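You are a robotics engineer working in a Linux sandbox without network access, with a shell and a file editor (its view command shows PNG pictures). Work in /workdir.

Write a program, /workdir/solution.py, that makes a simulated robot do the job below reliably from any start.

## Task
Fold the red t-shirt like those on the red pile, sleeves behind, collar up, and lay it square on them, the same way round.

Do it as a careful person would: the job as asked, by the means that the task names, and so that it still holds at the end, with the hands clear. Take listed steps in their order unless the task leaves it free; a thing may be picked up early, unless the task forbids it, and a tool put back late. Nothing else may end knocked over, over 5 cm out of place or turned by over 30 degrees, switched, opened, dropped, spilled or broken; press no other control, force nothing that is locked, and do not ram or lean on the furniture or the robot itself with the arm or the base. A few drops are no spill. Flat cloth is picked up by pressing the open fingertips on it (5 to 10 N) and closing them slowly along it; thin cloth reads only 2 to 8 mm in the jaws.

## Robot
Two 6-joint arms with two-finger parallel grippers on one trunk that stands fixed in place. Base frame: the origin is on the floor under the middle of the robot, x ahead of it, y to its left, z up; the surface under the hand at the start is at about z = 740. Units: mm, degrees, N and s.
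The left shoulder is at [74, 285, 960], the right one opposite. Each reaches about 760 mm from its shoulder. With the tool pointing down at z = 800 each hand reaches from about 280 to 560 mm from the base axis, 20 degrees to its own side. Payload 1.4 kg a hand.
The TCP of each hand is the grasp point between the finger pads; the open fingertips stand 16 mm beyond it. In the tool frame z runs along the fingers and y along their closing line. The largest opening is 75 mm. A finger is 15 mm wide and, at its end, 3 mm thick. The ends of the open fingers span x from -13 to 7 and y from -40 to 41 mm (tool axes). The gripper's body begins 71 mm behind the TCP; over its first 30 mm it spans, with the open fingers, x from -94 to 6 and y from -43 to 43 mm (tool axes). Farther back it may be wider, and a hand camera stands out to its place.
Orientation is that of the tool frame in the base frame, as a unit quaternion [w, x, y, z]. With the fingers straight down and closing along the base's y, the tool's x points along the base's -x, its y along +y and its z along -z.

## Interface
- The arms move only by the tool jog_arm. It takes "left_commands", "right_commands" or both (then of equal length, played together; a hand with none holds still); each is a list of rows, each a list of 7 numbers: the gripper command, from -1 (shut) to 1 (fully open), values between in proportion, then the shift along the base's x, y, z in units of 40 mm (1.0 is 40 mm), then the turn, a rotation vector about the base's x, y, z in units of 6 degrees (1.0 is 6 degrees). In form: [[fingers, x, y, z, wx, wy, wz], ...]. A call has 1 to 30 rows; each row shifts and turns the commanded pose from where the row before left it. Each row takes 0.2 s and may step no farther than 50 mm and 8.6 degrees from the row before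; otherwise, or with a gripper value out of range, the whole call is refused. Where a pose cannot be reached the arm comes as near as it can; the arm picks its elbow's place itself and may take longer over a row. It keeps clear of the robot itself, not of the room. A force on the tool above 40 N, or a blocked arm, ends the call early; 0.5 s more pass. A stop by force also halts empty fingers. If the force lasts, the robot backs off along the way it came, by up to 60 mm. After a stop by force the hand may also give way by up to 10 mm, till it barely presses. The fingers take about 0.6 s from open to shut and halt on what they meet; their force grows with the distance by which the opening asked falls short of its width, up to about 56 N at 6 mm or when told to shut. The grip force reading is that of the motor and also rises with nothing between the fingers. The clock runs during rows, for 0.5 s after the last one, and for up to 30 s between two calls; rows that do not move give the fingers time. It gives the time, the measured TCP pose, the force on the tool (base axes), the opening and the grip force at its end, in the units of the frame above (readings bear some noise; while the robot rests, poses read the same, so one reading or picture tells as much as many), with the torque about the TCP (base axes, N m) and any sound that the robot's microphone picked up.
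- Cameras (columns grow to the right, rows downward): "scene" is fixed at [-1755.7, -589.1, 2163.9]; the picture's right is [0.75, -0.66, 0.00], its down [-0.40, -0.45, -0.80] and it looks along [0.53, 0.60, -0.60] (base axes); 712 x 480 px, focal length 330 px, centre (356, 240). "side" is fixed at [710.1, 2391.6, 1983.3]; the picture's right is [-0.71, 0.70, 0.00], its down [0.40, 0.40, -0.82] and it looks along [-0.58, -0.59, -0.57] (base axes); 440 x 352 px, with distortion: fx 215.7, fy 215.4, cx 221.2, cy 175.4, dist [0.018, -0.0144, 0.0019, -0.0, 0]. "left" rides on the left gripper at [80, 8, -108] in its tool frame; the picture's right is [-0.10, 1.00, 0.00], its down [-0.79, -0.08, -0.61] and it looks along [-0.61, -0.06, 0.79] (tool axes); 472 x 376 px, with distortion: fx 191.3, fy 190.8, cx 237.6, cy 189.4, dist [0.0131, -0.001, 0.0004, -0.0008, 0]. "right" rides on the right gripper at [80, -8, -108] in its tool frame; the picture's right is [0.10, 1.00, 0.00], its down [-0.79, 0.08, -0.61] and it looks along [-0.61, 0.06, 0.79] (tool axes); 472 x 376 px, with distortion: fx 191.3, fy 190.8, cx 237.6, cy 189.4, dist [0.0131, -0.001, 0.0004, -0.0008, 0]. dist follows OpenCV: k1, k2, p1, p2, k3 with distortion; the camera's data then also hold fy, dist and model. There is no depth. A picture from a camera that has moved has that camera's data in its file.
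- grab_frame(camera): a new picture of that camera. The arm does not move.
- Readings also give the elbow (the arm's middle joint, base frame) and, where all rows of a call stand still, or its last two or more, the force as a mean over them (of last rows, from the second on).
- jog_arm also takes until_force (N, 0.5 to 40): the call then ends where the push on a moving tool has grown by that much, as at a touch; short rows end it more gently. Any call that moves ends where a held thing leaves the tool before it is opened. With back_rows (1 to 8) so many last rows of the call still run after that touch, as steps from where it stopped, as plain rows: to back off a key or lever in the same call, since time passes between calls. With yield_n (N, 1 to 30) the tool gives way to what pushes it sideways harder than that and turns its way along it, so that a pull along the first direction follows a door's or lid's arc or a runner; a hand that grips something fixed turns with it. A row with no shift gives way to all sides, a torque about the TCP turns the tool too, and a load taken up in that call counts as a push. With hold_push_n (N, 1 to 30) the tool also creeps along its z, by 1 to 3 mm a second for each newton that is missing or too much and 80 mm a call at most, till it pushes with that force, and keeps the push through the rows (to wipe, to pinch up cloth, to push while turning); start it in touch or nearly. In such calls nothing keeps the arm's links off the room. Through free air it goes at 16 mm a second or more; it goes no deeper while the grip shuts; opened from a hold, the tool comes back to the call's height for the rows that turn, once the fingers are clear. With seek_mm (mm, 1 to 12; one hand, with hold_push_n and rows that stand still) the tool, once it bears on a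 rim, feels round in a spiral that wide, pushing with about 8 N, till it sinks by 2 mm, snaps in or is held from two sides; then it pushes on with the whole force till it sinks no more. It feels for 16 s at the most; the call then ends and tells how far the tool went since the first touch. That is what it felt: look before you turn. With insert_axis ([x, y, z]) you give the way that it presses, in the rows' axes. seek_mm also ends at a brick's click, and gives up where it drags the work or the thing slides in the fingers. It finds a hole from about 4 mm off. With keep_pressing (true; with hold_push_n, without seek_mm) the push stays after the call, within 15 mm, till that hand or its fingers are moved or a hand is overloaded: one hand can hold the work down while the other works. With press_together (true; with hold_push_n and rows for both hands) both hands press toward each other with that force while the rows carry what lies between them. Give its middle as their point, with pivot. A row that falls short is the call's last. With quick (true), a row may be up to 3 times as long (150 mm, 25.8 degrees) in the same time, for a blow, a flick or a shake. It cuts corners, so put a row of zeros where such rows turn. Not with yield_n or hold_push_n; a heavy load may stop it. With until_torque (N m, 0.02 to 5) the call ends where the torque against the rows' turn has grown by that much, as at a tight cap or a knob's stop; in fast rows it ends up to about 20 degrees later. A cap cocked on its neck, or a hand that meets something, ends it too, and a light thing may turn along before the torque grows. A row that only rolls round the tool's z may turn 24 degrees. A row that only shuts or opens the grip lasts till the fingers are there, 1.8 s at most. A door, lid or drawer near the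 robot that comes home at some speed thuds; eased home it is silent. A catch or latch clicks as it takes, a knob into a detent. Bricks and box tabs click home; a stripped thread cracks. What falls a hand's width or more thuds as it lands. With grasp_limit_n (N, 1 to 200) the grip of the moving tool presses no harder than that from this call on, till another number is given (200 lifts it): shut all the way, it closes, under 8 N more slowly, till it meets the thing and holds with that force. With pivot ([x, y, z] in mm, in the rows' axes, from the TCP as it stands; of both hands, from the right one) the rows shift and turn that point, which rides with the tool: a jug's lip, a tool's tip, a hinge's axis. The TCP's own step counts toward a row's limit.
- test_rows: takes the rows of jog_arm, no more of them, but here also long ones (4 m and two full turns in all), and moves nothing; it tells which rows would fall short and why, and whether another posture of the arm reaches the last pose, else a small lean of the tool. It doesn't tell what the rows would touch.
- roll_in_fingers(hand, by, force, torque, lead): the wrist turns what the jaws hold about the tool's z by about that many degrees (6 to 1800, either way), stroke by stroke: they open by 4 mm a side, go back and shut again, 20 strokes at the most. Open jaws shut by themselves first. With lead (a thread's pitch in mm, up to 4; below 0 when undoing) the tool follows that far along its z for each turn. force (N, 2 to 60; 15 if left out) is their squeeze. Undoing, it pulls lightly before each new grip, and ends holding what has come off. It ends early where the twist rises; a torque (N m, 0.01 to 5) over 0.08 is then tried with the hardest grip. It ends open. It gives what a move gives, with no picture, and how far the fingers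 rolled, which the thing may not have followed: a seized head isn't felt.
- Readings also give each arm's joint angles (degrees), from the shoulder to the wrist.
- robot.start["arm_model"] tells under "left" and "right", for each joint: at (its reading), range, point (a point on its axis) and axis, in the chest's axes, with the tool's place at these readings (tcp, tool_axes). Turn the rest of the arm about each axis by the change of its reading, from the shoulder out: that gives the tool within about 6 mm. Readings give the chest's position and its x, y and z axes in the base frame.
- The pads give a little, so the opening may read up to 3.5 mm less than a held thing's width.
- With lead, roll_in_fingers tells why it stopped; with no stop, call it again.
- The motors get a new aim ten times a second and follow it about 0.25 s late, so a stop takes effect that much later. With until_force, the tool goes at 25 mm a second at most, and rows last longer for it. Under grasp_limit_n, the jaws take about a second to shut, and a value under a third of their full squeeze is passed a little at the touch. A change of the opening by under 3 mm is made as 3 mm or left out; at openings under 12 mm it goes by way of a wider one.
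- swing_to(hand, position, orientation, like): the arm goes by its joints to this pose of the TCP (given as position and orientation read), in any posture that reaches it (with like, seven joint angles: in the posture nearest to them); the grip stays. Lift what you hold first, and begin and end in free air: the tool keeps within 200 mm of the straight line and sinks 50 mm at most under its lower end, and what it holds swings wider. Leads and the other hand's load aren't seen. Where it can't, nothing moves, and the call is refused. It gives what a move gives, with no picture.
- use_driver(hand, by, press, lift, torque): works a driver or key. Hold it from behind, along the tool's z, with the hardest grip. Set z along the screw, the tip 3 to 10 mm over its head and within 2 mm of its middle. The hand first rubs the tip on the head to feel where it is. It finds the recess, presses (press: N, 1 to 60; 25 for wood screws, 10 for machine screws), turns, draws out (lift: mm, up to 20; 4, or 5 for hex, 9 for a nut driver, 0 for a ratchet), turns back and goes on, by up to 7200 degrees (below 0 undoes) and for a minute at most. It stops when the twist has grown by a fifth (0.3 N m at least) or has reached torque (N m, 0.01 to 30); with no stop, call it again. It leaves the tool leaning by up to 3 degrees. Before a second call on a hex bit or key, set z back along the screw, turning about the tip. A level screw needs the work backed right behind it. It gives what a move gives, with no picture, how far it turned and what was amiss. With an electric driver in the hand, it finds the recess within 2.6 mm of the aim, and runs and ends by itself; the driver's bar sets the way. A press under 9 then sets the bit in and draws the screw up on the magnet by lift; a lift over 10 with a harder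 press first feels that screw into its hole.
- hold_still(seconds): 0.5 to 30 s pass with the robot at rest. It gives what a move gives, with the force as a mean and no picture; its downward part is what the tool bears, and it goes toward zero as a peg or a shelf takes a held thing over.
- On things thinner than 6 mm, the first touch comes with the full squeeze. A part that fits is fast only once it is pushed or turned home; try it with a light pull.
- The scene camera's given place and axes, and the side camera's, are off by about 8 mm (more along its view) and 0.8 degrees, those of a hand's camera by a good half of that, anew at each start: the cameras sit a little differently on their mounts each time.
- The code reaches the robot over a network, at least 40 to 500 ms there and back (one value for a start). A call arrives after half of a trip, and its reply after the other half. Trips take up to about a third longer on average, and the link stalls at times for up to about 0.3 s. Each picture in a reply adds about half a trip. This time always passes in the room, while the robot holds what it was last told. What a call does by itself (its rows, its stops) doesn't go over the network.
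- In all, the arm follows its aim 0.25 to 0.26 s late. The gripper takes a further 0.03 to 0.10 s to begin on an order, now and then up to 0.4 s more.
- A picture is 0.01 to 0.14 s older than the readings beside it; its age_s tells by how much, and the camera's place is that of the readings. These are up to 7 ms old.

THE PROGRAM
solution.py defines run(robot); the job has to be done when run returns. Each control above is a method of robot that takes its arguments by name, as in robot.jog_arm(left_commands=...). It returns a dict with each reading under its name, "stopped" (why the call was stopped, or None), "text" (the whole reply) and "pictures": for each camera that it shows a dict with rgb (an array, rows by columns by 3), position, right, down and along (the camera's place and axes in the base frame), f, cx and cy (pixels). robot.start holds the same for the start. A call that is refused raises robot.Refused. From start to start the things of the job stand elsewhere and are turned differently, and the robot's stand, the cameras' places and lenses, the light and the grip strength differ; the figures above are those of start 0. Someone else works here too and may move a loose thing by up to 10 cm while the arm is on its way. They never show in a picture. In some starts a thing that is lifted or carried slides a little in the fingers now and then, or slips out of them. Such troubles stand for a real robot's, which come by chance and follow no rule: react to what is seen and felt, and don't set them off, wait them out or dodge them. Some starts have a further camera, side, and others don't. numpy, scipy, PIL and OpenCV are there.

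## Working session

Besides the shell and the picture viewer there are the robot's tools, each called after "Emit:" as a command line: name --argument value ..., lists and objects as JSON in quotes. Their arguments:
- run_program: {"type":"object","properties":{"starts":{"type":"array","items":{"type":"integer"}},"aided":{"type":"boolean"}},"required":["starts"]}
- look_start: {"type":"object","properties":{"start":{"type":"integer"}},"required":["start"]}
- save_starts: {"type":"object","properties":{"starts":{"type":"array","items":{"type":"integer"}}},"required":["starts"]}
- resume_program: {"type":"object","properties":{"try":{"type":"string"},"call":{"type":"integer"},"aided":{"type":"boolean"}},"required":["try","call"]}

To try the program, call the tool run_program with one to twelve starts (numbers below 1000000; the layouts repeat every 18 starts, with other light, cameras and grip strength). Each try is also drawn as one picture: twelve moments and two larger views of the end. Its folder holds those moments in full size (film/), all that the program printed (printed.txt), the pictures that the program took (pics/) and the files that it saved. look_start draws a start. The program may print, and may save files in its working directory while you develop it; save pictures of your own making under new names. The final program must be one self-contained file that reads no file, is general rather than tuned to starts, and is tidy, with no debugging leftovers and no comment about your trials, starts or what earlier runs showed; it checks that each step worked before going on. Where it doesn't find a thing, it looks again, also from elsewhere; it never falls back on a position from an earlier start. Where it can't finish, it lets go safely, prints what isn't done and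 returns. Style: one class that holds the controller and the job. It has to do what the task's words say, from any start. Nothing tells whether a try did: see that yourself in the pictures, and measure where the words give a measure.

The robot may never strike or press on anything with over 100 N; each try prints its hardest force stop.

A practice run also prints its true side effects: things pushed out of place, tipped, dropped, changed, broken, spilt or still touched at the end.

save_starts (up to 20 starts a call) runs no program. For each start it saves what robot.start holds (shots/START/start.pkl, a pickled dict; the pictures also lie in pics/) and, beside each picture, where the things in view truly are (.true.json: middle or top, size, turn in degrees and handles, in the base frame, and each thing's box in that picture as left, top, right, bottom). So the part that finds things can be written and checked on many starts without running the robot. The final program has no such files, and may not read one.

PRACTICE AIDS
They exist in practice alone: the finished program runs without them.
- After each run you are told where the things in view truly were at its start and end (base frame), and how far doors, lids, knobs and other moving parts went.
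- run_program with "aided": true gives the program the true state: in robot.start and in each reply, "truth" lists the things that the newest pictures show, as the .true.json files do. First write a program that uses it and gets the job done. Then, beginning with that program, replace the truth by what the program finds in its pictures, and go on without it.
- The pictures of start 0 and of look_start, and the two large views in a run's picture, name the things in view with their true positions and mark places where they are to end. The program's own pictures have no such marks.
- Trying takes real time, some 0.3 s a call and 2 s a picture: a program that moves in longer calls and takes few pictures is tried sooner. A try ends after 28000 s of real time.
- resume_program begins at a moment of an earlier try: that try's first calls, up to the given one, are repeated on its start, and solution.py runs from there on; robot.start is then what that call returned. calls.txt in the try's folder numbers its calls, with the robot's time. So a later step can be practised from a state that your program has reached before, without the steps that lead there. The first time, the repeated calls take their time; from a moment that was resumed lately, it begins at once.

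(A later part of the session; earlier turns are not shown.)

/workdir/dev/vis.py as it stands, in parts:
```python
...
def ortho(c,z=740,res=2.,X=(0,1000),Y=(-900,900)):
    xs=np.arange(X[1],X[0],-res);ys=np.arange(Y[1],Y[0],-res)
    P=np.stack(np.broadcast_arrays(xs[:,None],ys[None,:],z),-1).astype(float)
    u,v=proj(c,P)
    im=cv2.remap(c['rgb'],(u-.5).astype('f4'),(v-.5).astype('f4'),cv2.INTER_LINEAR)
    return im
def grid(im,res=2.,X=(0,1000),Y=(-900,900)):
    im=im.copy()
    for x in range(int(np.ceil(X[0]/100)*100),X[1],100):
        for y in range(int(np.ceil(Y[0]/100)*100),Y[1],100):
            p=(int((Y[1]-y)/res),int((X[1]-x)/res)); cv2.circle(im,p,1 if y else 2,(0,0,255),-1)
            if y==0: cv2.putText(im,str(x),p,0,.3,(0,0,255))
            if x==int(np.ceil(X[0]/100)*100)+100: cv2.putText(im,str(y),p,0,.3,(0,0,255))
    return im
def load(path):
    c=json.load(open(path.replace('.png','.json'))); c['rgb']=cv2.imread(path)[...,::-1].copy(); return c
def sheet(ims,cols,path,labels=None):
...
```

```bash
cd /workdir; cat > dev/kin.py <<'EOF'
import time,pickle,os
import numpy as np
from scipy.spatial.transform import Rotation as Rot
np.set_printoptions(precision=1,suppress=True,linewidth=160)
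H=('left','right'); A=lambda x:np.array(x,float); Z=A([0,0,1.])
def rotm(axis,a):
    x,y,z=axis; c,s=np.cos(a),np.sin(a); C=1-c
    return np.array([[c+x*x*C,x*y*C-z*s,x*z*C+y*s],[y*x*C+z*s,c+y*y*C,y*z*C-x*s],[z*x*C-y*s,z*y*C+x*s,c+z*z*C]])
def rvec(R): return Rot.from_matrix(R).as_rotvec()
def rmat(v):
    a=np.linalg.norm(v); return rotm(v/a,a) if a>1e-9 else np.eye(3)
def cross(a,b): return np.stack([a[:,1]*b[:,2]-a[:,2]*b[:,1],a[:,2]*b[:,0]-a[:,0]*b[:,2],a[:,0]*b[:,1]-a[:,1]*b[:,0]],1)
class Arm:
    K=[0,1,3,4,5,6]
    def __init__(s,m,chest=A([0,0,960])):
        k=s.K
        s.at=np.radians(np.array(m['at'])[k]); r=np.array(m['range'])[k]+[4,-4]; r[2,0]=30; s.rng=np.radians(r)
        s.pt=np.array(m['point'])[k]+chest; a=np.array(m['axis'])[k]; s.ax=a/np.linalg.norm(a,axis=1)[:,None]
        s.tcp=np.array(m['tcp'])+chest; s.R0=Rot.from_matrix(np.array(m['tool_axes']).T).as_matrix()
    def fk(s,q,full=False):
        R=np.eye(3);t=np.zeros(3);P=[];Ax=[]
        for i in range(6):
            P.append(R@s.pt[i]+t);Ax.append(R@s.ax[i])
            Ri=rotm(s.ax[i],q[i]-s.at[i]); t=t+R@(s.pt[i]-Ri@s.pt[i]); R=R@Ri
        p=R@s.tcp+t; Rt=R@s.R0
        return (p,Rt,np.array(P),np.array(Ax)) if full else (p,Rt)
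    def ik(s,p,R,q=None,it=30,w=10):
        q=np.clip(s.at if q is None else q,*s.rng.T)
        for _ in range(it):
            pp,RR,P,Ax=s.fk(q,True)
            e=np.r_[p-pp,w*rvec(R@RR.T)]
            J=np.vstack([cross(Ax,pp-P).T,w*Ax.T]); free=np.ones(6,bool); d=np.zeros(6)
            for _ in range(4):
                Jf=J[:,free]; d[free]=np.linalg.solve(Jf.T@Jf+(20+30*np.linalg.norm(e[:3]))*np.eye(free.sum()),Jf.T@(e-J[:,~free]@d[~free]))
                c=np.clip(q+d,*s.rng.T)-q; hit=np.abs(c-d)>1e-9; d=c
                if not hit.any(): break
                free&=~hit
            q=q+d*min(1,0.4/max(np.abs(d).max(),1e-9))
            if np.abs(d).max()<1e-3: break
        return (q,*s.fk(q))
DOWN=np.diag([-1.,1,-1])
def tool(yaw=0,pitch=0,head=None):
    head=yaw if head is None else head
    h=np.radians(head)
    return rotm([-np.sin(h),np.cos(h),0],-np.radians(pitch))@rotm([0,0,1],np.radians(yaw))@DOWN
EOF
cat > dev/ctl.py <<'EOF'
def quat2R(q): return Rot.from_quat([q[1],q[2],q[3],q[0]]).as_matrix()
BASE={'left':np.array([60,300.]),'right':np.array([60,-300.])}
def head(h,p): return np.degrees(np.arctan2(p[1]-BASE[h][1],p[0]-BASE[h][0]))
class Short(Exception): pass
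class C:
    def __init__(s,robot):
        s.r=robot; s.last=robot.start
        if 'left_position' not in s.last: s.last=robot.hold_still(seconds=0.5)
        s.arm={h:Arm(MODEL[h]) for h in H}
        s.g={h:(s.last[h+'_gripper_width']/37.5-1 if s.last[h+'_gripper_width']>12 else -1) for h in H}
        s.sync()
    def sync(s):
        s.cmd={h:s.pose(h) for h in H}; s.q={h:np.radians(A(s.last[h+'_joint angles'])[Arm.K]) for h in H}
    def pose(s,h): return np.array(s.last[h+'_position']),quat2R(s.last[h+'_orientation'])
    def jog(s,tag='',**kw):
        t0=time.time(); s.last=s.r.jog_arm(**kw); L=s.last
        print(tag,'rt',round(time.time()-t0),'t',L['time'],L['stopped'] or '',*[f"{h[0]} {A(L[h+'_position']).round()} e{(s.pose(h)[0]-s.cmd[h][0]).round()} F{A(L[h+'_force']).round()} w{L[h+'_gripper_width']} g{L[h+'_grasp_force']}".replace('. ',' ').replace('.]',']') for h in H if h+'_commands' in kw],flush=True)
        extra=[l for l in L['text'].split('\n') if not l.startswith(('time','left_','right_','chest','left joints','right joints'))]
        if extra or L['stopped']:
            print('   NOTE',extra,L['left_joint angles'],L['right_joint angles'],flush=True)
            if L['stopped'] or 'reach' in L['text']: s.sync(); raise Short()
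    def orient(s,h,p,R):
        if R is None: return s.cmd[h][1]
        if isinstance(R,tuple): return tool(head(h,p) if R[0] is None else R[0],R[1],head(h,p))
        if np.isscalar(R): return tool(R,0)
        return R
    def plan(s,pts,step=45,turn=8):
        hs=[h for h in H if any(h in t for t in pts)]; rows={h:[] for h in hs}; s.trace=[]
        for t in pts:
            n=t.get('n',1);d={}
            for h in hs:
                p,R,*g=t.get(h,s.cmd[h]); p=s.cmd[h][0] if p is None else A(p)
                q,p1,R1=s.arm[h].ik(p,s.orient(h,p,R),s.q[h]) if h in t else (s.q[h],*s.cmd[h])
                if np.linalg.norm(p1-p)>3: print('   UNREACHABLE',h,p,p1)
                p0,R0=s.cmd[h]; d[h]=(p0,R0,p1-p0,rvec(R1@R0.T),s.g[h],g[0] if g else s.g[h]); s.g[h]=d[h][5]
                n=max(n,int(np.ceil(max(np.linalg.norm(p1-p0)/t.get('step',step),np.degrees(np.linalg.norm(d[h][3]))/turn)-1e-6)))
            while 1:
                out={};qs={};tr={}
                for h,(p0,R0,dp,dr,g0,g1) in d.items():
                    q=s.q[h];pp,RR=p0,R0;out[h]=[];tr[h]=[]
                    for i in range(1,n+1):
                        if h in t: q,p,R=s.arm[h].ik(p0+dp*i/n,rmat(dr*i/n)@R0,q)
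                        else: p,R=pp,RR
                        p=p+[0,0,0.3*(-1)**i*(g0!=g1)]
                        out[h].append([float(np.clip(g0+(g1-g0)*i/n,-1,1)),*((p-pp)/40),*(np.degrees(rvec(R@RR.T))/6)]); pp,RR=p,R; tr[h].append(q)
                    qs[h]=(q,pp,RR)
                o=np.vstack(list(out.values()))
                if np.linalg.norm(o[:,4:],axis=1).max()*6<turn+.5 and np.linalg.norm(o[:,1:4],axis=1).max()*40<t.get('step',step)+4 or n>80: break
                n+=1
            for h in hs: rows[h]+=out[h]; s.q[h]=qs[h][0]; s.cmd[h]=qs[h][1:]
            s.trace+=[{h:(tr[h][i] if h in tr else s.q[h]) for h in H} for i in range(n)]
        return rows
    def path(s,pts,step=45,turn=8,tag='go',**opt):
        rows=s.plan(pts,step,turn); N=len(next(iter(rows.values())))
        for k in range(0,N,30): s.jog(tag,**{h+'_commands':rows[h][k:k+30] for h in rows},**opt)
    def go(s,step=45,turn=8,**t): s.path([t],step,turn)
    def level(s,h,p,yaw,pitch=0):
        best=None
        hd=head(h,p); yaw=hd if yaw is None else yaw
        for k in np.arange(0,1.01,.25):
            for pit in np.arange(pitch,80,5):
                R=tool(yaw+k*(hd-yaw),pit); tip=p-16*R[:,2]+7*np.sin(np.radians(pit))*Z
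                cost=pit+k*abs(hd-yaw)*.7
                if best and cost>=best[0]: break
                if np.hypot(*(p[:2]-BASE[h]))>500+pit*4.2: continue
                q,p1,R1=s.arm[h].ik(tip-14*Z,R,s.q[h])
                if np.linalg.norm(p1-tip+14*Z)<1 and np.linalg.norm(rvec(R1@R.T))<.02: best=(cost,tip,R); break
        return best[1:]
    def pinch(s,w=45,press=14,z=740,look=False,**t):
        g=w/37.5-1; T={h:s.level(h,A([p[0],p[1],z]),*(R if isinstance(R,tuple) else (R,))) for h,(p,R) in t.items()}
        s.path([{h:(p+70*Z,R,g) for h,(p,R) in T.items()}],tag='above')
        if look: s.grab(*T)
        s.path([{h:(p+8*Z,R) for h,(p,R) in T.items()}|{'step':35},{h:(p-press*Z,R) for h,(p,R) in T.items()}|{'n':2},{'n':1},{h:(p-press*Z,R,-1) for h,(p,R) in T.items()}|{'n':6},{'n':2}],tag='pinch')
    def release(s,*hs,up=80,w=30):
        s.path([{h:(*s.cmd[h],w/37.5-1) for h in hs},{'n':2},{h:(s.cmd[h][0]+up*Z,None) for h in hs}],tag='release')
    def grab(s,*cs):
        for c in cs: r=s.r.grab_frame(camera=c)
        for t in r.get('truth',[]):
            if t['name']=='red t-shirt': s.T=t; print('   truth',str([t['own_corners'],t['neck'],t['lies_open'],t['top_z'],t['corners']]).replace('.0','').replace(',',''),flush=True)
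            else: s.P=t if t['centre'][2]>760 else getattr(s,'P',None)
        return r
    def survey(s,y=50):
        s.go(left=([270,y+170,1060],tool(0,15),1),right=([270,y-170,1060],tool(0,15),1)); s.grab('left','right')
        s.go(left=([450,y+220,1030],tool(0,22),1),right=([450,y-220,1030],tool(0,22),1)); s.grab('left','right','scene')
def hang(c):
    c.grab('scene'); k=A(c.T['own_corners']); ax=k[0]-A(c.T['centre']); ax[2]=0; ax/=np.linalg.norm(ax)
    a=k[0]-18*ax+[-5,0,0]; b=k[1]+[-12,5,0]
    c.pinch(left=(a,70),right=(b,None),w=50)
    c.path([dict(left=(a+[0,-20,150],40),right=(b+[-40,-40,150],30)),dict(left=([420,230,1050],0),right=([420,-130,1050],0)),bar([400,50,1440],0,405,(0,100))])
    c.grab('scene')
def bar(cen,ang,w=405,R=0,**kw):
    u=A([-np.sin(np.radians(ang)),np.cos(np.radians(ang)),0]); cen=A(cen)
    return {h:(cen+sg*u*w/2,R) for h,sg in zip(H,(1,-1))}|kw
EOF
python3 -c "
import pickle
s=pickle.load(open('shots/0/start.pkl','rb'));print('MODEL='+repr(s['arm_model']))" > dev/model.py
cat > dev/fake.py <<'EOF'
# offline dry run: follows the rows exactly and reports clearances
import sys,pickle,json
src=open('/workdir/solution.py').read(); G={}; exec(src,G); globals().update({k:v for k,v in G.items() if k!='__name__'})
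def segd(p,q,r,s):
    t=np.linspace(0,1,9)[:,None]; a=p+(q-p)*t; b=r+(s-r)*t
    return np.linalg.norm(a[:,None]-b[None],axis=2).min()
def caps(arm,q):
    p,R,P,Ax=arm.fk(q,True)
    return [(P[0],P[1],45),(P[1],P[2],42),(P[2],P[3],42),(P[3],p+R@A([-44,0,-150]),45),(p+R@A([-44,0,-150]),p+R@A([-44,0,-85]),50),(p+R@A([-30,0,-70]),p,22),(p+R@A([0,0,-130]),p+R@A([80,0,-115]),28)]
def clear(arms,q):
    c={h:caps(arms[h],q[h]) for h in H}
    aa=min(segd(a,b,u,v)-r-t for a,b,r in c['left'] for u,v,t in c['right'])
    bd=1e9;tb=1e9
    for h in H:
        for a,b,r in c[h][2:]:
            P=a+(b-a)*np.linspace(0,1,5)[:,None]
            bd=min(bd,np.linalg.norm(P-np.clip(P,[-100,-420,830],[110,420,900]),axis=1).min()-r)
        for a,b,r in (c[h][4],c[h][6]): tb=min(tb,min(a[2],b[2])-r-740)
    return aa,bd,tb
class Fake:
    def __init__(s,n):
        s.start=pickle.load(open(f'/workdir/shots/{n}/start.pkl','rb')); s.L=dict(s.start); s.t=0
        s.truth=json.load(open(f'/workdir/shots/{n}/pics/000_scene.true.json'))['things']
        s.arms={h:Arm(s.start['arm_model'][h]) for h in H}; s.q={h:s.arms[h].at for h in H}
    def jog_arm(s,**kw):
        L=s.L=dict(s.L); worst=A([1e9]*3); n=len(kw.get('left_commands',kw.get('right_commands'))); lim=3 if kw.get('quick') else 1
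        for i in range(n):
            for h in H:
                if h+'_commands' not in kw: continue
                r=A(kw[h+'_commands'][i]); assert np.linalg.norm(r[1:4])*40<=50*lim and np.linalg.norm(r[4:])*6<=8.6*lim,r
                p=A(L[h+'_position'])+40*r[1:4]; R=rmat(np.radians(6*r[4:]))@quat2R(L[h+'_orientation'])
                L[h+'_position']=list(p); L[h+'_orientation']=list(Rot.from_matrix(R).as_quat()[[3,0,1,2]]); L[h+'_gripper_width']=round((r[0]+1)*37.5,1)
                s.q[h]=s.arms[h].ik(p,R,s.q[h])[0]
            worst=np.minimum(worst,clear(s.arms,s.q))
        s.t+=n*.2+.5; L['time']=round(s.t,1); L['text']=''; print('      clear arm/body/table',worst.round(),'rows',n)
        return L
    def grab_frame(s,camera): return {'truth':s.truth,'pictures':{}}
    def hold_still(s,seconds): return s.L
if __name__=='__main__':
    for n in sys.argv[1:]: print('== start',n); G['run'](Fake(int(n)))
EOF
cat > dev/e.py <<'EOF'
def run(robot):
    c=C(robot); y=round(c.last['left_position'][1])
    hang(c)
    if y==138:
        c.path([bar([290,50,1420],0,R=(0,100)),bar([300,50,1330],0,R=(0,80)),bar([430,50,1150],0,R=(0,60)),bar([690,50,850],0,R=(0,50)),bar([700,50,790],0,R=(0,50))])
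        c.grab('scene'); c.release(*H); c.survey()
    elif y==152:
        c.path([bar([330,50,1440],0,R=(0,100))])
        c.path([bar([490,50,1400],0,R=(0,90),n=3),bar([300,50,1400],0,R=(0,90),n=3),bar([300,50,1150],0,R=(0,70),n=2),bar([560,50,900],0,R=(0,60),n=3),bar([700,50,790],0,R=(0,50),n=3)],step=140,turn=24,quick=True)
        c.grab('scene')
        c.path([bar([700,50,860],0,300,R=(0,50)),bar([700,50,775],0,150,R=(0,50))])
        c.release(*H); c.survey()
    else:
        c.path([bar([290,50,1430],0,R=(0,100))])
        c.path([bar([560,50,1350],0,R=(0,90),n=2),bar([640,50,1200],0,R=(0,70),n=2),bar([450,50,1000],0,R=(0,45),n=2)],step=145,turn=24,quick=True)
        c.grab('scene')
        c.path([bar([230,50,790],0,R=(0,0))])
        c.release(*H); c.survey()
EOF
cat > mk <<'EOF'
cd /workdir; cat dev/kin.py dev/model.py dev/ctl.py dev/e.py > solution.py; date
EOF
sh mk; time python3 dev/fake.py 3 12 8
```

```text
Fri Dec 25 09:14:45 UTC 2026
== start 3
   truth [[[357 395 743] [524 67 742] [534 -62 741] [470 -138 741]] [263 -197 746] 0.32 799 [[536 -128 755] [367 403 747] [316 389 753] [274 -241 755]]]
      clear arm/body/table [181. 161. 121.] rows 9
above rt 0 t 2.3  l [354 377 826] e[0 0 0] F[0 0 1] w50.0 g0.2 r [507  68 827] e[0 0 0] F[1 1 0] w50.0 g0.0
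   NOTE [''] [29.3, 12.9, 0.0, 93.9, 73.4, 89.7, 29.2] [29.9, 13.5, 0.0, 93.1, 73.4, 90.2, 29.7]
      clear arm/body/table [218. 169.  37.] rows 13
pinch rt 0 t 5.4  l [354 377 742] e[0 0 0] F[0 0 1] w0.0 g0.2 r [507  68 744] e[0 0 0] F[1 1 0] w0.0 g0.0
   NOTE [''] [29.3, 12.9, 0.0, 93.9, 73.4, 89.7, 29.2] [29.9, 13.5, 0.0, 93.1, 73.4, 90.2, 29.7]
      clear arm/body/table [226. 172.  75.] rows 21
go rt 0 t 10.1  l [ 400  252 1440] e[0 0 0] F[0 0 1] w0.0 g0.2 r [ 400 -152 1440] e[0 0 0] F[1 1 0] w0.0 g0.0
   NOTE [''] [29.3, 12.9, 0.0, 93.9, 73.4, 89.7, 29.2] [29.9, 13.5, 0.0, 93.1, 73.4, 90.2, 29.7]
   truth [[[357 395 743] [524 67 742] [534 -62 741] [470 -138 741]] [263 -197 746] 0.32 799 [[536 -128 755] [367 403 747] [316 389 753] [274 -241 755]]]
      clear arm/body/table [329. 222.  35.] rows 22
go rt 0 t 15.0  l [700 252 790] e[0 0 0] F[0 0 1] w0.0 g0.2 r [ 700 -152  790] e[0 0 0] F[1 1 0] w0.0 g0.0
   NOTE [''] [29.3, 12.9, 0.0, 93.9, 73.4, 89.7, 29.2] [29.9, 13.5, 0.0, 93.1, 73.4, 90.2, 29.7]
   truth [[[357 395 743] [524 67 742] [534 -62 741] [470 -138 741]] [263 -197 746] 0.32 799 [[536 -128 755] [367 403 747] [316 389 753] [274 -241 755]]]
      clear arm/body/table [329. 222.  35.] rows 5
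release rt 0 t 16.5  l [700 253 870] e[0 0 0] F[0 0 1] w30.0 g0.2 r [ 700 -153  870] e[0 0 0] F[1 1 0] w30.0 g0.0
   NOTE [''] [29.3, 12.9, 0.0, 93.9, 73.4, 89.7, 29.2] [29.9, 13.5, 0.0, 93.1, 73.4, 90.2, 29.7]
      clear arm/body/table [240. 204. 140.] rows 11
go rt 0 t 19.2  l [ 270  220 1060] e[0 0 0] F[0 0 1] w75.0 g0.2 r [ 270 -120 1060] e[0 0 0] F[1 1 0] w75.0 g0.0
   NOTE [''] [29.3, 12.9, 0.0, 93.9, 73.4, 89.7, 29.2] [29.9, 13.5, 0.0, 93.1, 73.4, 90.2, 29.7]
   truth [[[357 395 743] [524 67 742] [534 -62 741] [470 -138 741]] [263 -197 746] 0.32 799 [[536 -128 755] [367 403 747] [316 389 753] [274 -241 755]]]
      clear arm/body/table [260. 227. 335.] rows 5
go rt 0 t 20.7  l [ 450  270 1030] e[0 0 0] F[0 0 1] w75.0 g0.2 r [ 450 -170 1030] e[0 0 0] F[1 1 0] w75.0 g0.0
   NOTE [''] [29.3, 12.9, 0.0, 93.9, 73.4, 89.7, 29.2] [29.9, 13.5, 0.0, 93.1, 73.4, 90.2, 29.7]
   truth [[[357 395 743] [524 67 742] [534 -62 741] [470 -138 741]] [263 -197 746] 0.32 799 [[536 -128 755] [367 403 747] [316 389 753] [274 -241 755]]]
== start 12
   truth [[[419 350 743] [539 2 742] [531 -127 741] [457 -194 741]] [244 -224 746] 0.33 799 [[524 -192 755] [429 357 747] [377 349 753] [249 -269 755]]]
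      clear arm/body/table [179. 187. 121.] rows 9
above rt 0 t 2.3  l [413 332 826] e[0 0 0] F[ 1  0 -1] w50.0 g0.0 r [524   5 827] e[0 0 0] F[ 0 -0 -0] w50.0 g0.2
   NOTE [''] [27.6, 10.9, 0.0, 82.4, 86.6, 89.5, 27.5] [32.0, 17.4, 0.0, 88.2, 74.4, 89.8, 31.8]
      clear arm/body/table [209. 173.  37.] rows 13
pinch rt 0 t 5.4  l [413 332 742] e[0 0 0] F[ 1  0 -1] w0.0 g0.0 r [524   5 744] e[0 0 0] F[ 0 -0 -0] w0.0 g0.2
   NOTE [''] [27.6, 10.9, 0.0, 82.4, 86.6, 89.5, 27.5] [32.0, 17.4, 0.0, 88.2, 74.4, 89.8, 31.8]
      clear arm/body/table [217. 184.  75.] rows 21
go rt 0 t 10.1  l [ 400  252 1440] e[0 0 0] F[ 1  0 -1] w0.0 g0.0 r [ 400 -152 1440] e[0 0 0] F[ 0 -0 -0] w0.0 g0.2
   NOTE [''] [27.6, 10.9, 0.0, 82.4, 86.6, 89.5, 27.5] [32.0, 17.4, 0.0, 88.2, 74.4, 89.8, 31.8]
   truth [[[419 350 743] [539 2 742] [531 -127 741] [457 -194 741]] [244 -224 746] 0.33 799 [[524 -192 755] [429 357 747] [377 349 753] [249 -269 755]]]
      clear arm/body/table [361. 267. 575.] rows 2
go rt 0 t 11.0  l [ 330  252 1440] e[0 0 0] F[ 1  0 -1] w0.0 g0.0 r [ 330 -152 1440] e[0 0 0] F[ 0 -0 -0] w0.0 g0.2
   NOTE [''] [27.6, 10.9, 0.0, 82.4, 86.6, 89.5, 27.5] [32.0, 17.4, 0.0, 88.2, 74.4, 89.8, 31.8]
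      clear arm/body/table [329. 170.  35.] rows 14
go rt 0 t 14.3  l [700 253 790] e[0 0 0] F[ 1  0 -1] w0.0 g0.0 r [ 700 -153  790] e[0 0 0] F[ 0 -0 -0] w0.0 g0.2
   NOTE [''] [27.6, 10.9, 0.0, 82.4, 86.6, 89.5, 27.5] [32.0, 17.4, 0.0, 88.2, 74.4, 89.8, 31.8]
   truth [[[419 350 743] [539 2 742] [531 -127 741] [457 -194 741]] [244 -224 746] 0.33 799 [[524 -192 755] [429 357 747] [377 349 753] [249 -269 755]]]
      clear arm/body/table [104. 190.  18.] rows 5
go rt 0 t 15.8  l [700 125 775] e[0 0 0] F[ 1  0 -1] w0.0 g0.0 r [700 -25 775] e[0 0 0] F[ 0 -0 -0] w0.0 g0.2
   NOTE [''] [27.6, 10.9, 0.0, 82.4, 86.6, 89.5, 27.5] [32.0, 17.4, 0.0, 88.2, 74.4, 89.8, 31.8]
      clear arm/body/table [104. 190.  18.] rows 5
release rt 0 t 17.3  l [700 125 855] e[0 0 0] F[ 1  0 -1] w30.0 g0.0 r [700 -25 855] e[0 0 0] F[ 0 -0 -0] w30.0 g0.2
   NOTE [''] [27.6, 10.9, 0.0, 82.4, 86.6, 89.5, 27.5] [32.0, 17.4, 0.0, 88.2, 74.4, 89.8, 31.8]
      clear arm/body/table [117. 204. 122.] rows 11
go rt 0 t 20.0  l [ 270  220 1060] e[0 0 0] F[ 1  0 -1] w75.0 g0.0 r [ 270 -120 1060] e[0 0 0] F[ 0 -0 -0] w75.0 g0.2
   NOTE [''] [27.6, 10.9, 0.0, 82.4, 86.6, 89.5, 27.5] [32.0, 17.4, 0.0, 88.2, 74.4, 89.8, 31.8]
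   truth [[[419 350 743] [539 2 742] [531 -127 741] [457 -194 741]] [244 -224 746] 0.33 799 [[524 -192 755] [429 357 747] [377 349 753] [249 -269 755]]]
      clear arm/body/table [260. 227. 335.] rows 5
go rt 0 t 21.5  l [ 450  270 1030] e[0 0 0] F[ 1  0 -1] w75.0 g0.0 r [ 450 -170 1030] e[0 0 0] F[ 0 -0 -0] w75.0 g0.2
   NOTE [''] [27.6, 10.9, 0.0, 82.4, 86.6, 89.5, 27.5] [32.0, 17.4, 0.0, 88.2, 74.4, 89.8, 31.8]
   truth [[[419 350 743] [539 2 742] [531 -127 741] [457 -194 741]] [244 -224 746] 0.33 799 [[524 -192 755] [429 357 747] [377 349 753] [249 -269 755]]]
== start 8
   truth [[[377 392 743] [556 69 742] [570 -59 741] [509 -137 741]] [304 -204 746] 0.32 799 [[575 -124 755] [386 400 747] [336 384 753] [317 -247 755]]]
      clear arm/body/table [221. 168. 117.] rows 9
above rt 0 t 2.3  l [374 374 826] e[0 0 0] F[0 1 0] w50.0 g0.1 r [538  69 827] e[0 0 0] F[ 0 -0 -0] w50.0 g0.0
   NOTE [''] [29.1, 12.4, 0.0, 94.3, 73.1, 90.2, 29.1] [18.8, 17.4, 0.0, 88.3, 74.4, 89.8, 18.8]
      clear arm/body/table [221. 168.  35.] rows 13
pinch rt 0 t 5.4  l [374 374 742] e[0 0 0] F[0 1 0] w0.0 g0.1 r [538  69 744] e[0 0 0] F[ 0 -0 -0] w0.0 g0.0
   NOTE [''] [29.1, 12.4, 0.0, 94.3, 73.1, 90.2, 29.1] [18.8, 17.4, 0.0, 88.3, 74.4, 89.8, 18.8]
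      clear arm/body/table [229. 180.  75.] rows 21
go rt 0 t 10.1  l [ 400  252 1440] e[0 0 0] F[0 1 0] w0.0 g0.1 r [ 400 -152 1440] e[0 0 0] F[ 0 -0 -0] w0.0 g0.0
   NOTE [''] [29.1, 12.4, 0.0, 94.3, 73.1, 90.2, 29.1] [18.8, 17.4, 0.0, 88.3, 74.4, 89.8, 18.8]
   truth [[[377 392 743] [556 69 742] [570 -59 741] [509 -137 741]] [304 -204 746] 0.32 799 [[575 -124 755] [386 400 747] [336 384 753] [317 -247 755]]]
      clear arm/body/table [361. 253. 565.] rows 3
go rt 0 t 11.2  l [ 290  252 1430] e[0 0 0] F[0 1 0] w0.0 g0.1 r [ 290 -152 1430] e[0 0 0] F[ 0 -0 -0] w0.0 g0.0
   NOTE [''] [29.1, 12.4, 0.0, 94.3, 73.1, 90.2, 29.1] [18.8, 17.4, 0.0, 88.3, 74.4, 89.8, 18.8]
      clear arm/body/table [339. 210. 257.] rows 6
go rt 0 t 12.9  l [ 450  252 1000] e[0 0 0] F[0 1 0] w0.0 g0.1 r [ 450 -152 1000] e[0 0 0] F[ 0 -0 -0] w0.0 g0.0
   NOTE [''] [29.1, 12.4, 0.0, 94.3, 73.1, 90.2, 29.1] [18.8, 17.4, 0.0, 88.3, 74.4, 89.8, 18.8]
   truth [[[377 392 743] [556 69 742] [570 -59 741] [509 -137 741]] [304 -204 746] 0.32 799 [[575 -124 755] [386 400 747] [336 384 753] [317 -247 755]]]
      clear arm/body/table [305.  12.  85.] rows 7
go rt 0 t 14.8  l [230 253 790] e[0 0 0] F[0 1 0] w0.0 g0.1 r [ 230 -153  790] e[0 0 0] F[ 0 -0 -0] w0.0 g0.0
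   NOTE [''] [29.1, 12.4, 0.0, 94.3, 73.1, 90.2, 29.1] [18.8, 17.4, 0.0, 88.3, 74.4, 89.8, 18.8]
      clear arm/body/table [305.  12.  85.] rows 5
release rt 0 t 16.3  l [230 253 870] e[0 0 0] F[0 1 0] w30.0 g0.1 r [ 230 -153  870] e[0 0 0] F[ 0 -0 -0] w30.0 g0.0
   NOTE [''] [29.1, 12.4, 0.0, 94.3, 73.1, 90.2, 29.1] [18.8, 17.4, 0.0, 88.3, 74.4, 89.8, 18.8]
      clear arm/body/table [240.  98. 205.] rows 5
go rt 0 t 17.8  l [ 270  220 1060] e[0 0 0] F[0 1 0] w75.0 g0.1 r [ 270 -120 1060] e[0 0 0] F[ 0 -0 -0] w75.0 g0.0
   NOTE [''] [29.1, 12.4, 0.0, 94.3, 73.1, 90.2, 29.1] [18.8, 17.4, 0.0, 88.3, 74.4, 89.8, 18.8]
   truth [[[377 392 743] [556 69 742] [570 -59 741] [509 -137 741]] [304 -204 746] 0.32 799 [[575 -124 755] [386 400 747] [336 384 753] [317 -247 755]]]
      clear arm/body/table [260. 227. 335.] rows 5
go rt 0 t 19.3  l [ 450  270 1030] e[0 0 0] F[0 1 0] w75.0 g0.1 r [ 450 -170 1030] e[0 0 0] F[ 0 -0 -0] w75.0 g0.0
   NOTE [''] [29.1, 12.4, 0.0, 94.3, 73.1, 90.2, 29.1] [18.8, 17.4, 0.0, 88.3, 74.4, 89.8, 18.8]
   truth [[[377 392 743] [556 69 742] [570 -59 741] [509 -137 741]] [304 -204 746] 0.32 799 [[575 -124 755] [386 400 747] [336 384 753] [317 -247 755]]]
real	0m4.284s
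user	0m4.388s
sys	0m0.063s
```

```bash
cd /workdir; cat > dev/quiet.py <<'EOF'
import builtins
def print(*a,**k):
    k.pop('flush',None)
    if os.getcwd().startswith('/workdir/runs'):
        with open('log.txt','a') as f: builtins.print(*a,file=f,**k)
    elif a and 'UNREACH' in str(a[0]) or os.environ.get('V'): builtins.print(*a,**k)
EOF
sed -i 's#dev/model.py#dev/model.py dev/quiet.py#' mk; sed -i "s/if k!='__name__'/if k not in('__name__','print')/; s/print('      clear arm\/body\/table',worst.round(),'rows',n)/print(f'[{n}: {worst[0]:.0f} {worst[1]:.0f} {worst[2]:.0f}]',end=' ')/; s/print('== start',n)/print('\\\\n== start',n)/" dev/fake.py; sh mk; python3 dev/fake.py 3
```

```text
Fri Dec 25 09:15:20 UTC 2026

== start 3
[9: 181 161 121] [13: 218 169 37] [21: 226 172 75] [22: 329 222 35] [5: 329 222 35] [11: 240 204 140] [5: 260 227 335] 
```

Emit:
run_program --starts '[3,12,8]' --aided true

```text
start 3: the program ran to its end; ended at 24 s after 15 calls; force stops 0; side effects: none; picture: runs/007_start3/film.png
truly, at the start (base frame, mm): red t-shirt middle [391.0, 7.0, 756.0], its own corners (two of the hem, then the upper outer ends) [[357.0, 395.0, 743.0], [524.0, 67.0, 742.0], [534.0, -62.0, 741.0], [470.0, -138.0, 741.0]], the middle of its top edge [263.0, -197.0, 746.0], 32% lying open; folded red t-shirt middle [464.0, -454.0, 769.0], turned -88.0 degrees; folded red t-shirt middle [470.0, -449.0, 749.0], turned -91.0 degrees
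truly, at the end (base frame, mm): red t-shirt middle [424.0, 66.0, 751.0], its own corners (two of the hem, then the upper outer ends) [[758.0, 252.0, 746.0], [735.0, -156.0, 742.0], [243.0, -180.0, 746.0], [304.0, 245.0, 741.0]], the middle of its top edge [310.0, 88.0, 742.0], 63% lying open; folded red t-shirt middle [464.0, -454.0, 769.0], turned -88.0 degrees; folded red t-shirt middle [470.0, -449.0, 749.0], turned -91.0 degrees

start 12: the program ran to its end; ended at 32 s after 17 calls; force stops 0; side effects: none; picture: runs/007_start12/film.png
truly, at the start (base frame, mm): red t-shirt middle [399.0, -39.0, 756.0], its own corners (two of the hem, then the upper outer ends) [[419.0, 350.0, 743.0], [539.0, 2.0, 742.0], [531.0, -127.0, 741.0], [457.0, -194.0, 741.0]], the middle of its top edge [244.0, -224.0, 746.0], 33% lying open; folded red t-shirt middle [423.0, -475.0, 769.0], turned -85.0 degrees; folded red t-shirt middle [426.0, -466.0, 749.0], turned -87.0 degrees
truly, at the end (base frame, mm): red t-shirt middle [441.0, 56.0, 751.0], its own corners (two of the hem, then the upper outer ends) [[727.0, 135.0, 749.0], [720.0, -34.0, 772.0], [293.0, -207.0, 741.0], [415.0, 267.0, 752.0]], the middle of its top edge [492.0, 62.0, 742.0], 47% lying open; folded red t-shirt middle [423.0, -475.0, 769.0], turned -85.0 degrees; folded red t-shirt middle [426.0, -466.0, 749.0], turned -87.0 degrees

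start 8: the program ran to its end; ended at 25 s after 17 calls; force stops 0; side effects: none; picture: runs/007_start8/film.png
truly, at the start (base frame, mm): red t-shirt middle [425.0, 5.0, 756.0], its own corners (two of the hem, then the upper outer ends) [[377.0, 392.0, 743.0], [556.0, 69.0, 742.0], [570.0, -59.0, 741.0], [509.0, -137.0, 741.0]], the middle of its top edge [304.0, -204.0, 746.0], 32% lying open; folded red t-shirt middle [406.0, -487.0, 769.0], turned -83.0 degrees; folded red t-shirt middle [409.0, -476.0, 749.0], turned -85.0 degrees
truly, at the end (base frame, mm): red t-shirt middle [406.0, 72.0, 750.0], its own corners (two of the hem, then the upper outer ends) [[247.0, 247.0, 772.0], [240.0, -161.0, 748.0], [487.0, -217.0, 745.0], [446.0, 279.0, 741.0]], the middle of its top edge [298.0, 84.0, 742.0], 46% lying open; folded red t-shirt middle [406.0, -487.0, 769.0], turned -83.0 degrees; folded red t-shirt middle [409.0, -476.0, 749.0], turned -85.0 degrees
```

```bash
cd /workdir; cat > dev/ov.py <<'EOF'
import sys
from vis import *
# top views of the last N hand pictures of each try of a run
N=int(sys.argv[2]) if len(sys.argv)>2 else 4
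ims=[];lab=[]
for d in sorted(glob.glob(f'/workdir/runs/{int(sys.argv[1]):03d}_*')):
    fs=[f for f in sorted(glob.glob(d+'/pics/*.png')) if 'left' in f or 'right' in f][-N:]
    for f in fs:
        kw=dict(res=2.5,X=(50,950),Y=(-550,650)); ims.append(grid(ortho(load(f),**kw),**kw)); lab.append(d[-8:]+' '+os.path.basename(f)[:-4])
sheet(ims,4,'/workdir/v/a.png',lab)
EOF
cd dev; python3 ov.py 7; tail -n 12 ../runs/007*/log.txt
```

```text
==> ../runs/007_start12/log.txt <==
pinch rt 44 t 8.2  l [413 330 757] e[-0 -2 14] F[-2 -0  8] w3.7 g49.6 r [529  12 761] e[ 5  7 17] F[2 1 5] w2.7 g45.3
go rt 58 t 13.4  l [ 402  252 1432] e[ 2 -0 -8] F[-0 -1 -3] w3.6 g50.1 r [ 404 -150 1429] e[  4   3 -11] F[-3  0 -6] w2.7 g44.8
   truth [[[419 252 1430] [419 -142 1434] [392 -152 853] [478 299 883]] [412 66 758] 0.1 1443 [[445 -205 852] [475 323 888] [466 332 890] [411 -186 861]]]
go rt 13 t 15.1  l [ 331  253 1436] e[ 1  1 -4] F[ 1 -0  1] w3.6 g50.4 r [ 332 -152 1435] e[ 2  0 -5] F[ 1 -2  4] w2.7 g45.0
go rt 45 t 19.0  l [698 248 785] e[-2 -5 -5] F[-8  0  2] w3.7 g50.5 r [ 695 -150  785] e[-5  3 -5] F[-10  -1   1] w2.7 g45.3
   truth [[[717 249 779] [713 -144 774] [293 -207 741] [413 269 751]] [492 62 742] 0.56 793 [[715 -143 775] [728 250 767] [306 299 757] [264 -207 744]]]
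go rt 20 t 21.4  l [702 129 781] e[2 4 6] F[-8  2  2] w3.7 g50.6 r [700 -27 775] e[ 1 -2 -0] F[-5 -2  1] w2.7 g45.7
release rt 22 t 24.4  l [699 128 851] e[-1  3 -4] F[ 0  0 -0] w29.8 g0.0 r [702 -25 853] e[ 2  0 -2] F[-10  -5   0] w29.8 g0.0
go rt 8 t 27.6  l [ 270  219 1058] e[-0 -1 -2] F[ 2 -0  1] w74.6 g0.0 r [ 269 -121 1057] e[-1 -1 -3] F[2 2 1] w75.0 g0.1
   truth [[[727 135 749] [720 -34 772] [293 -207 741] [415 267 752]] [492 62 742] 0.47 792 [[727 -42 746] [734 193 753] [327 302 751] [264 -206 746]]]
go rt 2 t 30.4  l [ 449  269 1032] e[-1 -1  2] F[-5  0 -3] w74.6 g0.1 r [ 447 -168 1030] e[-3  2 -0] F[-7 -3 -4] w75.0 g0.1
   truth [[[727 135 749] [720 -34 772] [293 -207 741] [415 267 752]] [492 62 742] 0.47 792 [[727 -42 746] [734 193 753] [327 302 751] [264 -206 746]]]

==> ../runs/007_start3/log.txt <==
   truth [[[357 395 743] [524 67 742] [534 -62 741] [470 -138 741]] [263 -197 746] 0.32 799 [[536 -128 755] [367 403 747] [316 389 753] [274 -241 755]]]
above rt 3 t 2.6  l [354 378 827] e[1 1 1] F[-3 -2 -0] w49.9 g0.1 r [508  67 830] e[ 1 -1  3] F[-7 -6 -1] w49.9 g0.0
pinch rt 34 t 6.7  l [354 378 756] e[-0  1 13] F[-1  1 10] w4.0 g39.5 r [514  76 764] e[ 7  8 20] F[-3 -1  4] w2.2 g36.2
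go rt 56 t 11.7  l [ 403  249 1433] e[ 3 -3 -7] F[-1 -0 -6] w4.0 g38.7 r [ 404 -150 1431] e[ 4  2 -9] F[-2 -1 -5] w2.2 g36.3
   truth [[[399 249 1460] [425 -145 1429] [363 -136 860] [443 287 902]] [434 94 771] 0.11 1470 [[430 -173 856] [446 288 911] [362 270 851] [340 -124 877]]]
go rt 51 t 17.0  l [699 252 794] e[-1 -0  4] F[-5  1  1] w4.0 g39.2 r [ 697 -146  793] e[-3  7  3] F[-10  -2   2] w2.2 g36.1
   truth [[[715 253 810] [714 -151 775] [243 -180 746] [304 245 741]] [310 88 742] 0.62 817 [[230 -179 756] [723 -148 770] [720 261 776] [195 275 745]]]
release rt 14 t 18.9  l [701 250 869] e[ 1 -3 -1] F[-2  0 -1] w29.9 g0.1 r [ 697 -150  868] e[-3  2 -2] F[ 7  1 -1] w30.1 g0.1
go rt 3 t 21.7  l [ 271  219 1058] e[ 1 -1 -2] F[-2  1 -3] w74.8 g0.0 r [ 272 -114 1059] e[ 2  6 -1] F[-1 -1 -3] w75.0 g0.2
   truth [[[758 252 746] [735 -156 742] [243 -180 746] [304 245 741]] [310 88 742] 0.63 799 [[230 -179 756] [740 -152 751] [750 272 742] [195 275 745]]]
go rt 2 t 23.6  l [ 447  272 1033] e[-3  1  3] F[-7  1 -4] w74.8 g0.1 r [ 448 -168 1030] e[-2  2 -0] F[-5 -3 -5] w75.0 g0.1
   truth [[[758 252 746] [735 -156 742] [243 -180 746] [304 245 741]] [310 88 742] 0.63 799 [[230 -179 756] [740 -152 751] [750 272 742] [195 275 745]]]

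==> ../runs/007_start8/log.txt <==
pinch rt 45 t 7.3  l [376 372 756] e[ 2 -2 14] F[-0  2 10] w4.0 g57.1 r [547  78 762] e[ 9  8 18] F[0 0 3] w1.8 g57.5
go rt 61 t 12.6  l [ 403  252 1432] e[ 3 -1 -8] F[ 0 -0 -3] w4.0 g56.6 r [ 403 -150 1433] e[ 3  2 -7] F[2 1 6] w1.8 g56.8
   truth [[[417 254 1430] [424 -144 1427] [392 -161 861] [461 290 882]] [403 63 762] 0.11 1441 [[451 -203 862] [471 282 892] [426 291 892] [366 -153 1011]]]
go rt 13 t 14.1  l [ 293  252 1426] e[ 3 -0 -4] F[-0 -2 -2] w4.0 g56.6 r [ 293 -152 1428] e[ 3  0 -2] F[ 1 -1  2] w1.8 g57.0
go rt 25 t 16.2  l [444 253 996] e[-7  0 -5] F[ 3 -0  0] w4.0 g56.9 r [ 449 -150  995] e[-1  2 -5] F[5 2 1] w1.8 g57.3
   truth [[[459 256 989] [460 -153 972] [483 -218 745] [493 267 741]] [337 84 742] 0.35 998 [[584 -176 771] [649 277 744] [422 285 747] [368 -113 741]]]
go rt 24 t 18.6  l [236 250 792] e[ 6 -3  2] F[1 1 2] w4.0 g56.9 r [ 235 -150  792] e[5 3 2] F[-2 -1  1] w1.8 g56.9
release rt 18 t 20.4  l [229 252 869] e[-1 -1 -1] F[-0  1 -4] w29.9 g0.1 r [ 230 -153  869] e[-0 -1 -1] F[ 1 -0 -2] w29.9 g0.0
go rt 11 t 22.4  l [ 270  220 1060] e[-0  0  1] F[-2  2 -4] w74.9 g0.0 r [ 270 -120 1060] e[1 0 0] F[ 2 -0  1] w74.9 g0.1
   truth [[[247 247 772] [240 -161 748] [487 -217 745] [446 279 741]] [298 84 742] 0.46 812 [[213 -159 754] [511 -227 746] [532 309 762] [202 259 763]]]
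go rt 2 t 24.5  l [ 450  269 1031] e[ 0 -1  1] F[-4 -0 -2] w74.9 g0.1 r [ 449 -171 1031] e[-1 -1  1] F[-6 -2 -3] w74.9 g0.0
   truth [[[247 247 772] [240 -161 748] [487 -217 745] [446 279 741]] [298 84 742] 0.46 812 [[213 -159 754] [511 -227 746] [532 309 762] [202 259 763]]]
```

View /workdir/v/a.png

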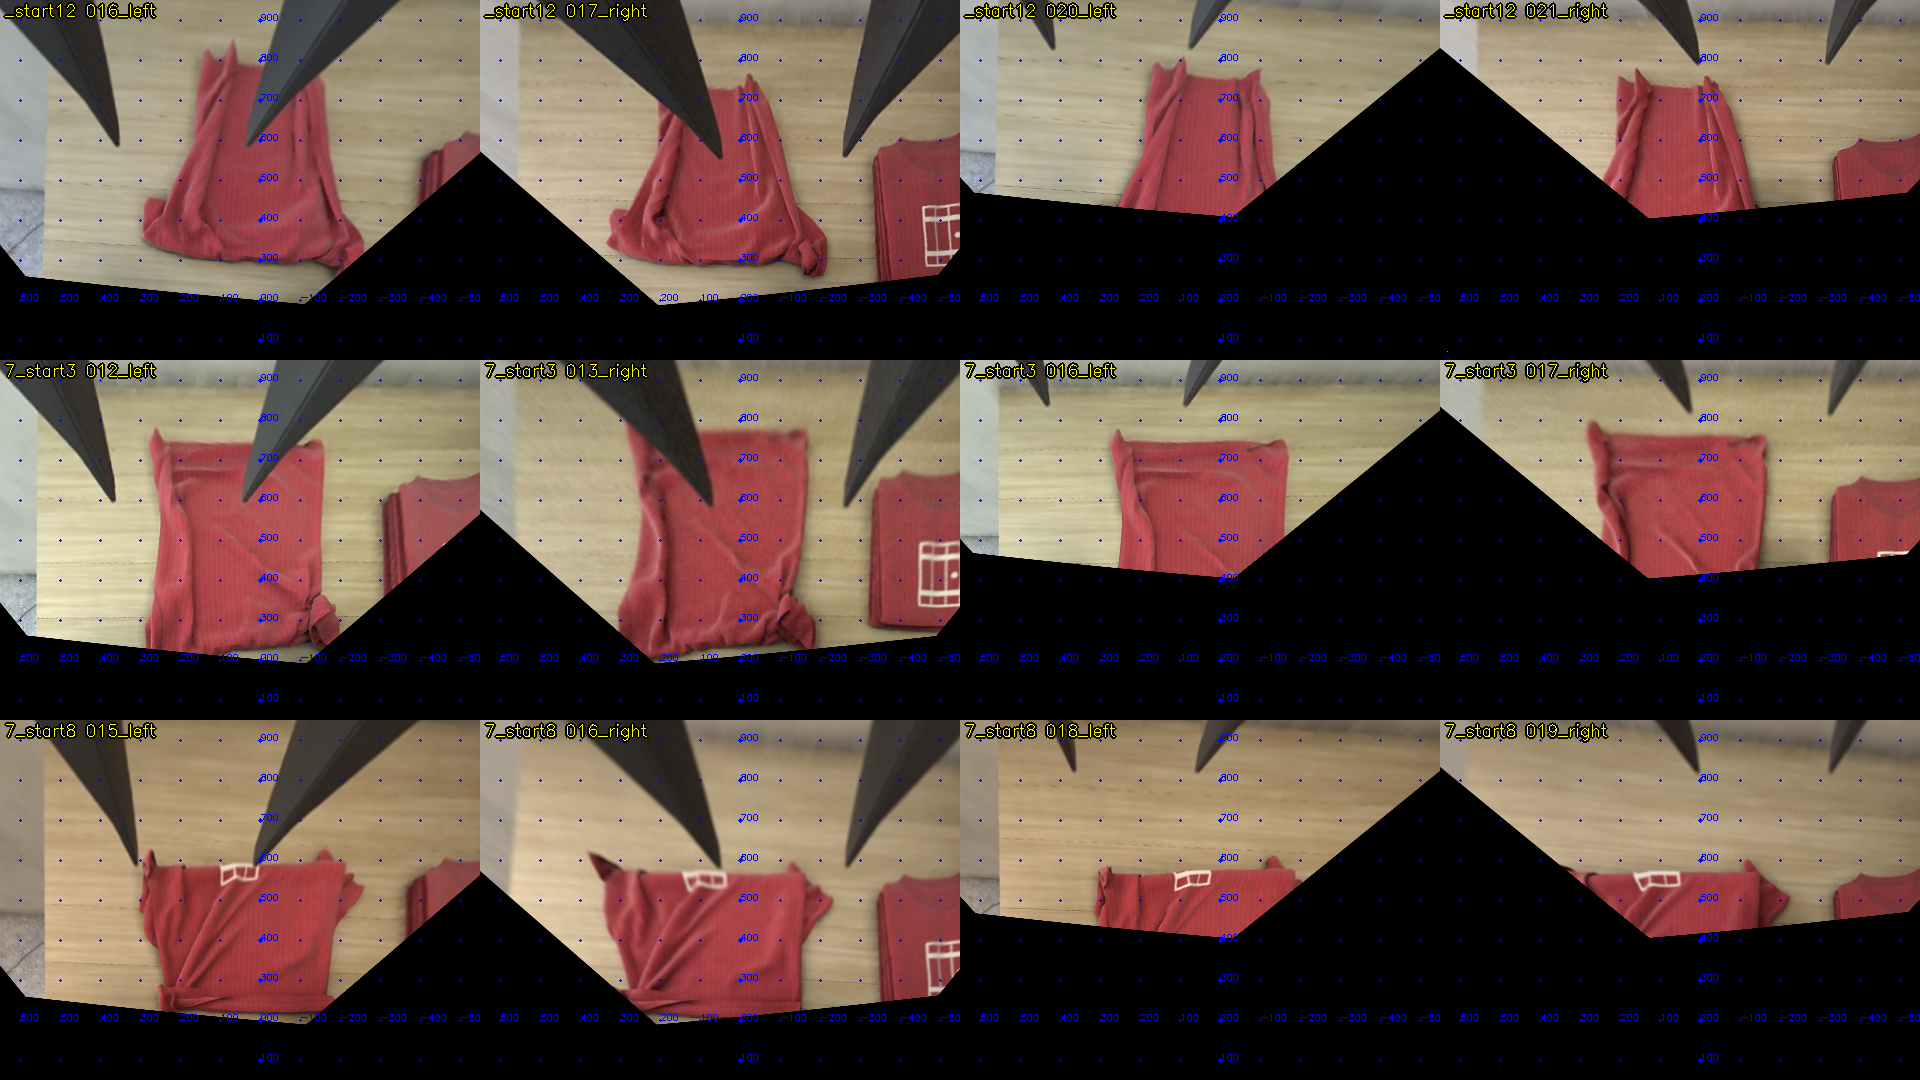

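```bash
cd /workdir; cat > dev/e.py <<'EOF'
def run(robot):
    c=C(robot); y=round(c.last['left_position'][1])
    hang(c)
    x0={138:210,152:240,140:210,29:190}[y]
    c.path([bar([x0,80,1450],0,R=(0,105),step=30),{'n':3},bar([x0+10,80,1400],0,R=(0,95),step=25),bar([x0+130,80,1300],0,R=(0,80),step=35),bar([x0+290,80,1180],0,R=(0,70),step=35),bar([690,80,1080],0,R=(0,60),step=35)])
    c.grab('scene')
    c.path([dict(left=(None,None,0.2)),{'n':2},dict(left=([560,300,1130],(0,50)),right=([680,-200,1060],(0,60))),dict(left=([270,80,1040],(-20,10),1))])
    c.grab('left','scene')
    nk=A(c.T['neck']); s=nk+[35,-165,0]
    c.pinch(left=(s,-60),w=50,look=True)
    c.path([dict(left=(s+[30,40,150],-40)),dict(left=([380,200,1150],(0,60)),right=([480,-220,1200],(0,70))),bar([330,70,1380],0,560,R=(0,95))])
    c.grab('scene','left','right')
    for k in range(7):
        c.path([bar([330,70,1380],0,580+k*15,R=(0,95))],tag='spread')
        if (c.pose('left')[0]-c.cmd['left'][0])[1]-(c.pose('right')[0]-c.cmd['right'][0])[1]<-12: break
    w=(c.pose('left')[0]-c.pose('right')[0])[1]
    c.grab('scene','side','left','right')
    c.path([bar([190,70,1390],0,w,R=(0,100),step=30),{'n':3},bar([200,70,1340],0,w,R=(0,90),step=25),bar([330,70,1200],0,w,R=(0,70),step=35),bar([560,70,950],0,w,R=(0,50),step=35),bar([690,70,770],0,w,R=(0,40),step=35)])
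    c.release(*H); c.survey()
EOF
sed -i 's/c.path(\[dict(left=(a+\[0,-20,150\],40)\(.*\)bar(\[400,50,1440\]/c.path([dict(left=(a+[0,-20,150],40)\1bar([380,80,1450]/' dev/ctl.py
python3 - <<'EOF'
s=open('/workdir/dev/ctl.py').read()
s=s.replace("s.go(left=([270,y+170,1060],tool(0,15),1),right=([270,y-170,1060],tool(0,15),1)); s.grab('left','right')","s.go(left=([215,y+170,1040],tool(0,8),1),right=([215,y-170,1040],tool(0,8),1)); s.grab('left','right')")
s=s.replace("s.go(left=([450,y+220,1030],tool(0,22),1),right=([450,y-220,1030],tool(0,22),1))","s.go(left=([370,y+200,1090],tool(0,25),1),right=([370,y-200,1090],tool(0,25),1))")
open('/workdir/dev/ctl.py','w').write(s)
EOF
sh mk; python3 dev/fake.py 3 0
```

```text
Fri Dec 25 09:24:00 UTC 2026

== start 3
[9: 181 161 121] [13: 218 169 37] [21: 226 172 75] [30: 335 233 293] [16: 249 190 281] [11: 28 62 57] [13: 45 48 -27] [24: 36 80 16] [1: 478 250 524] [1: 485 250 525] [1: 492 250 524] [1: 498 250 524] [1: 504 249 523] [1: 502 249 523] [1: 499 249 523] [30: 452 199 128] [4: 510 217 38] [5: 510 217 38] [13: 243 153 138] [4: 257 187 355] 
== start 0
[9: 171 154 121] [13: 217 184 37] [21: 225 196 75] [30: 337 229 306] [1: 335 241 293] [16: 249 190 281] Traceback (most recent call last):
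  File "/workdir/dev/fake.py", line 40, in <module>
    for n in sys.argv[1:]: print('\n== start',n); G['run'](Fake(int(n)))
                                                  ~~~~~~~~^^^^^^^^^^^^^^
  File "<string>", line 155, in run
  File "<string>", line 122, in pinch
  File "<string>", line 120, in level
TypeError: 'NoneType' object is not subscriptable
```

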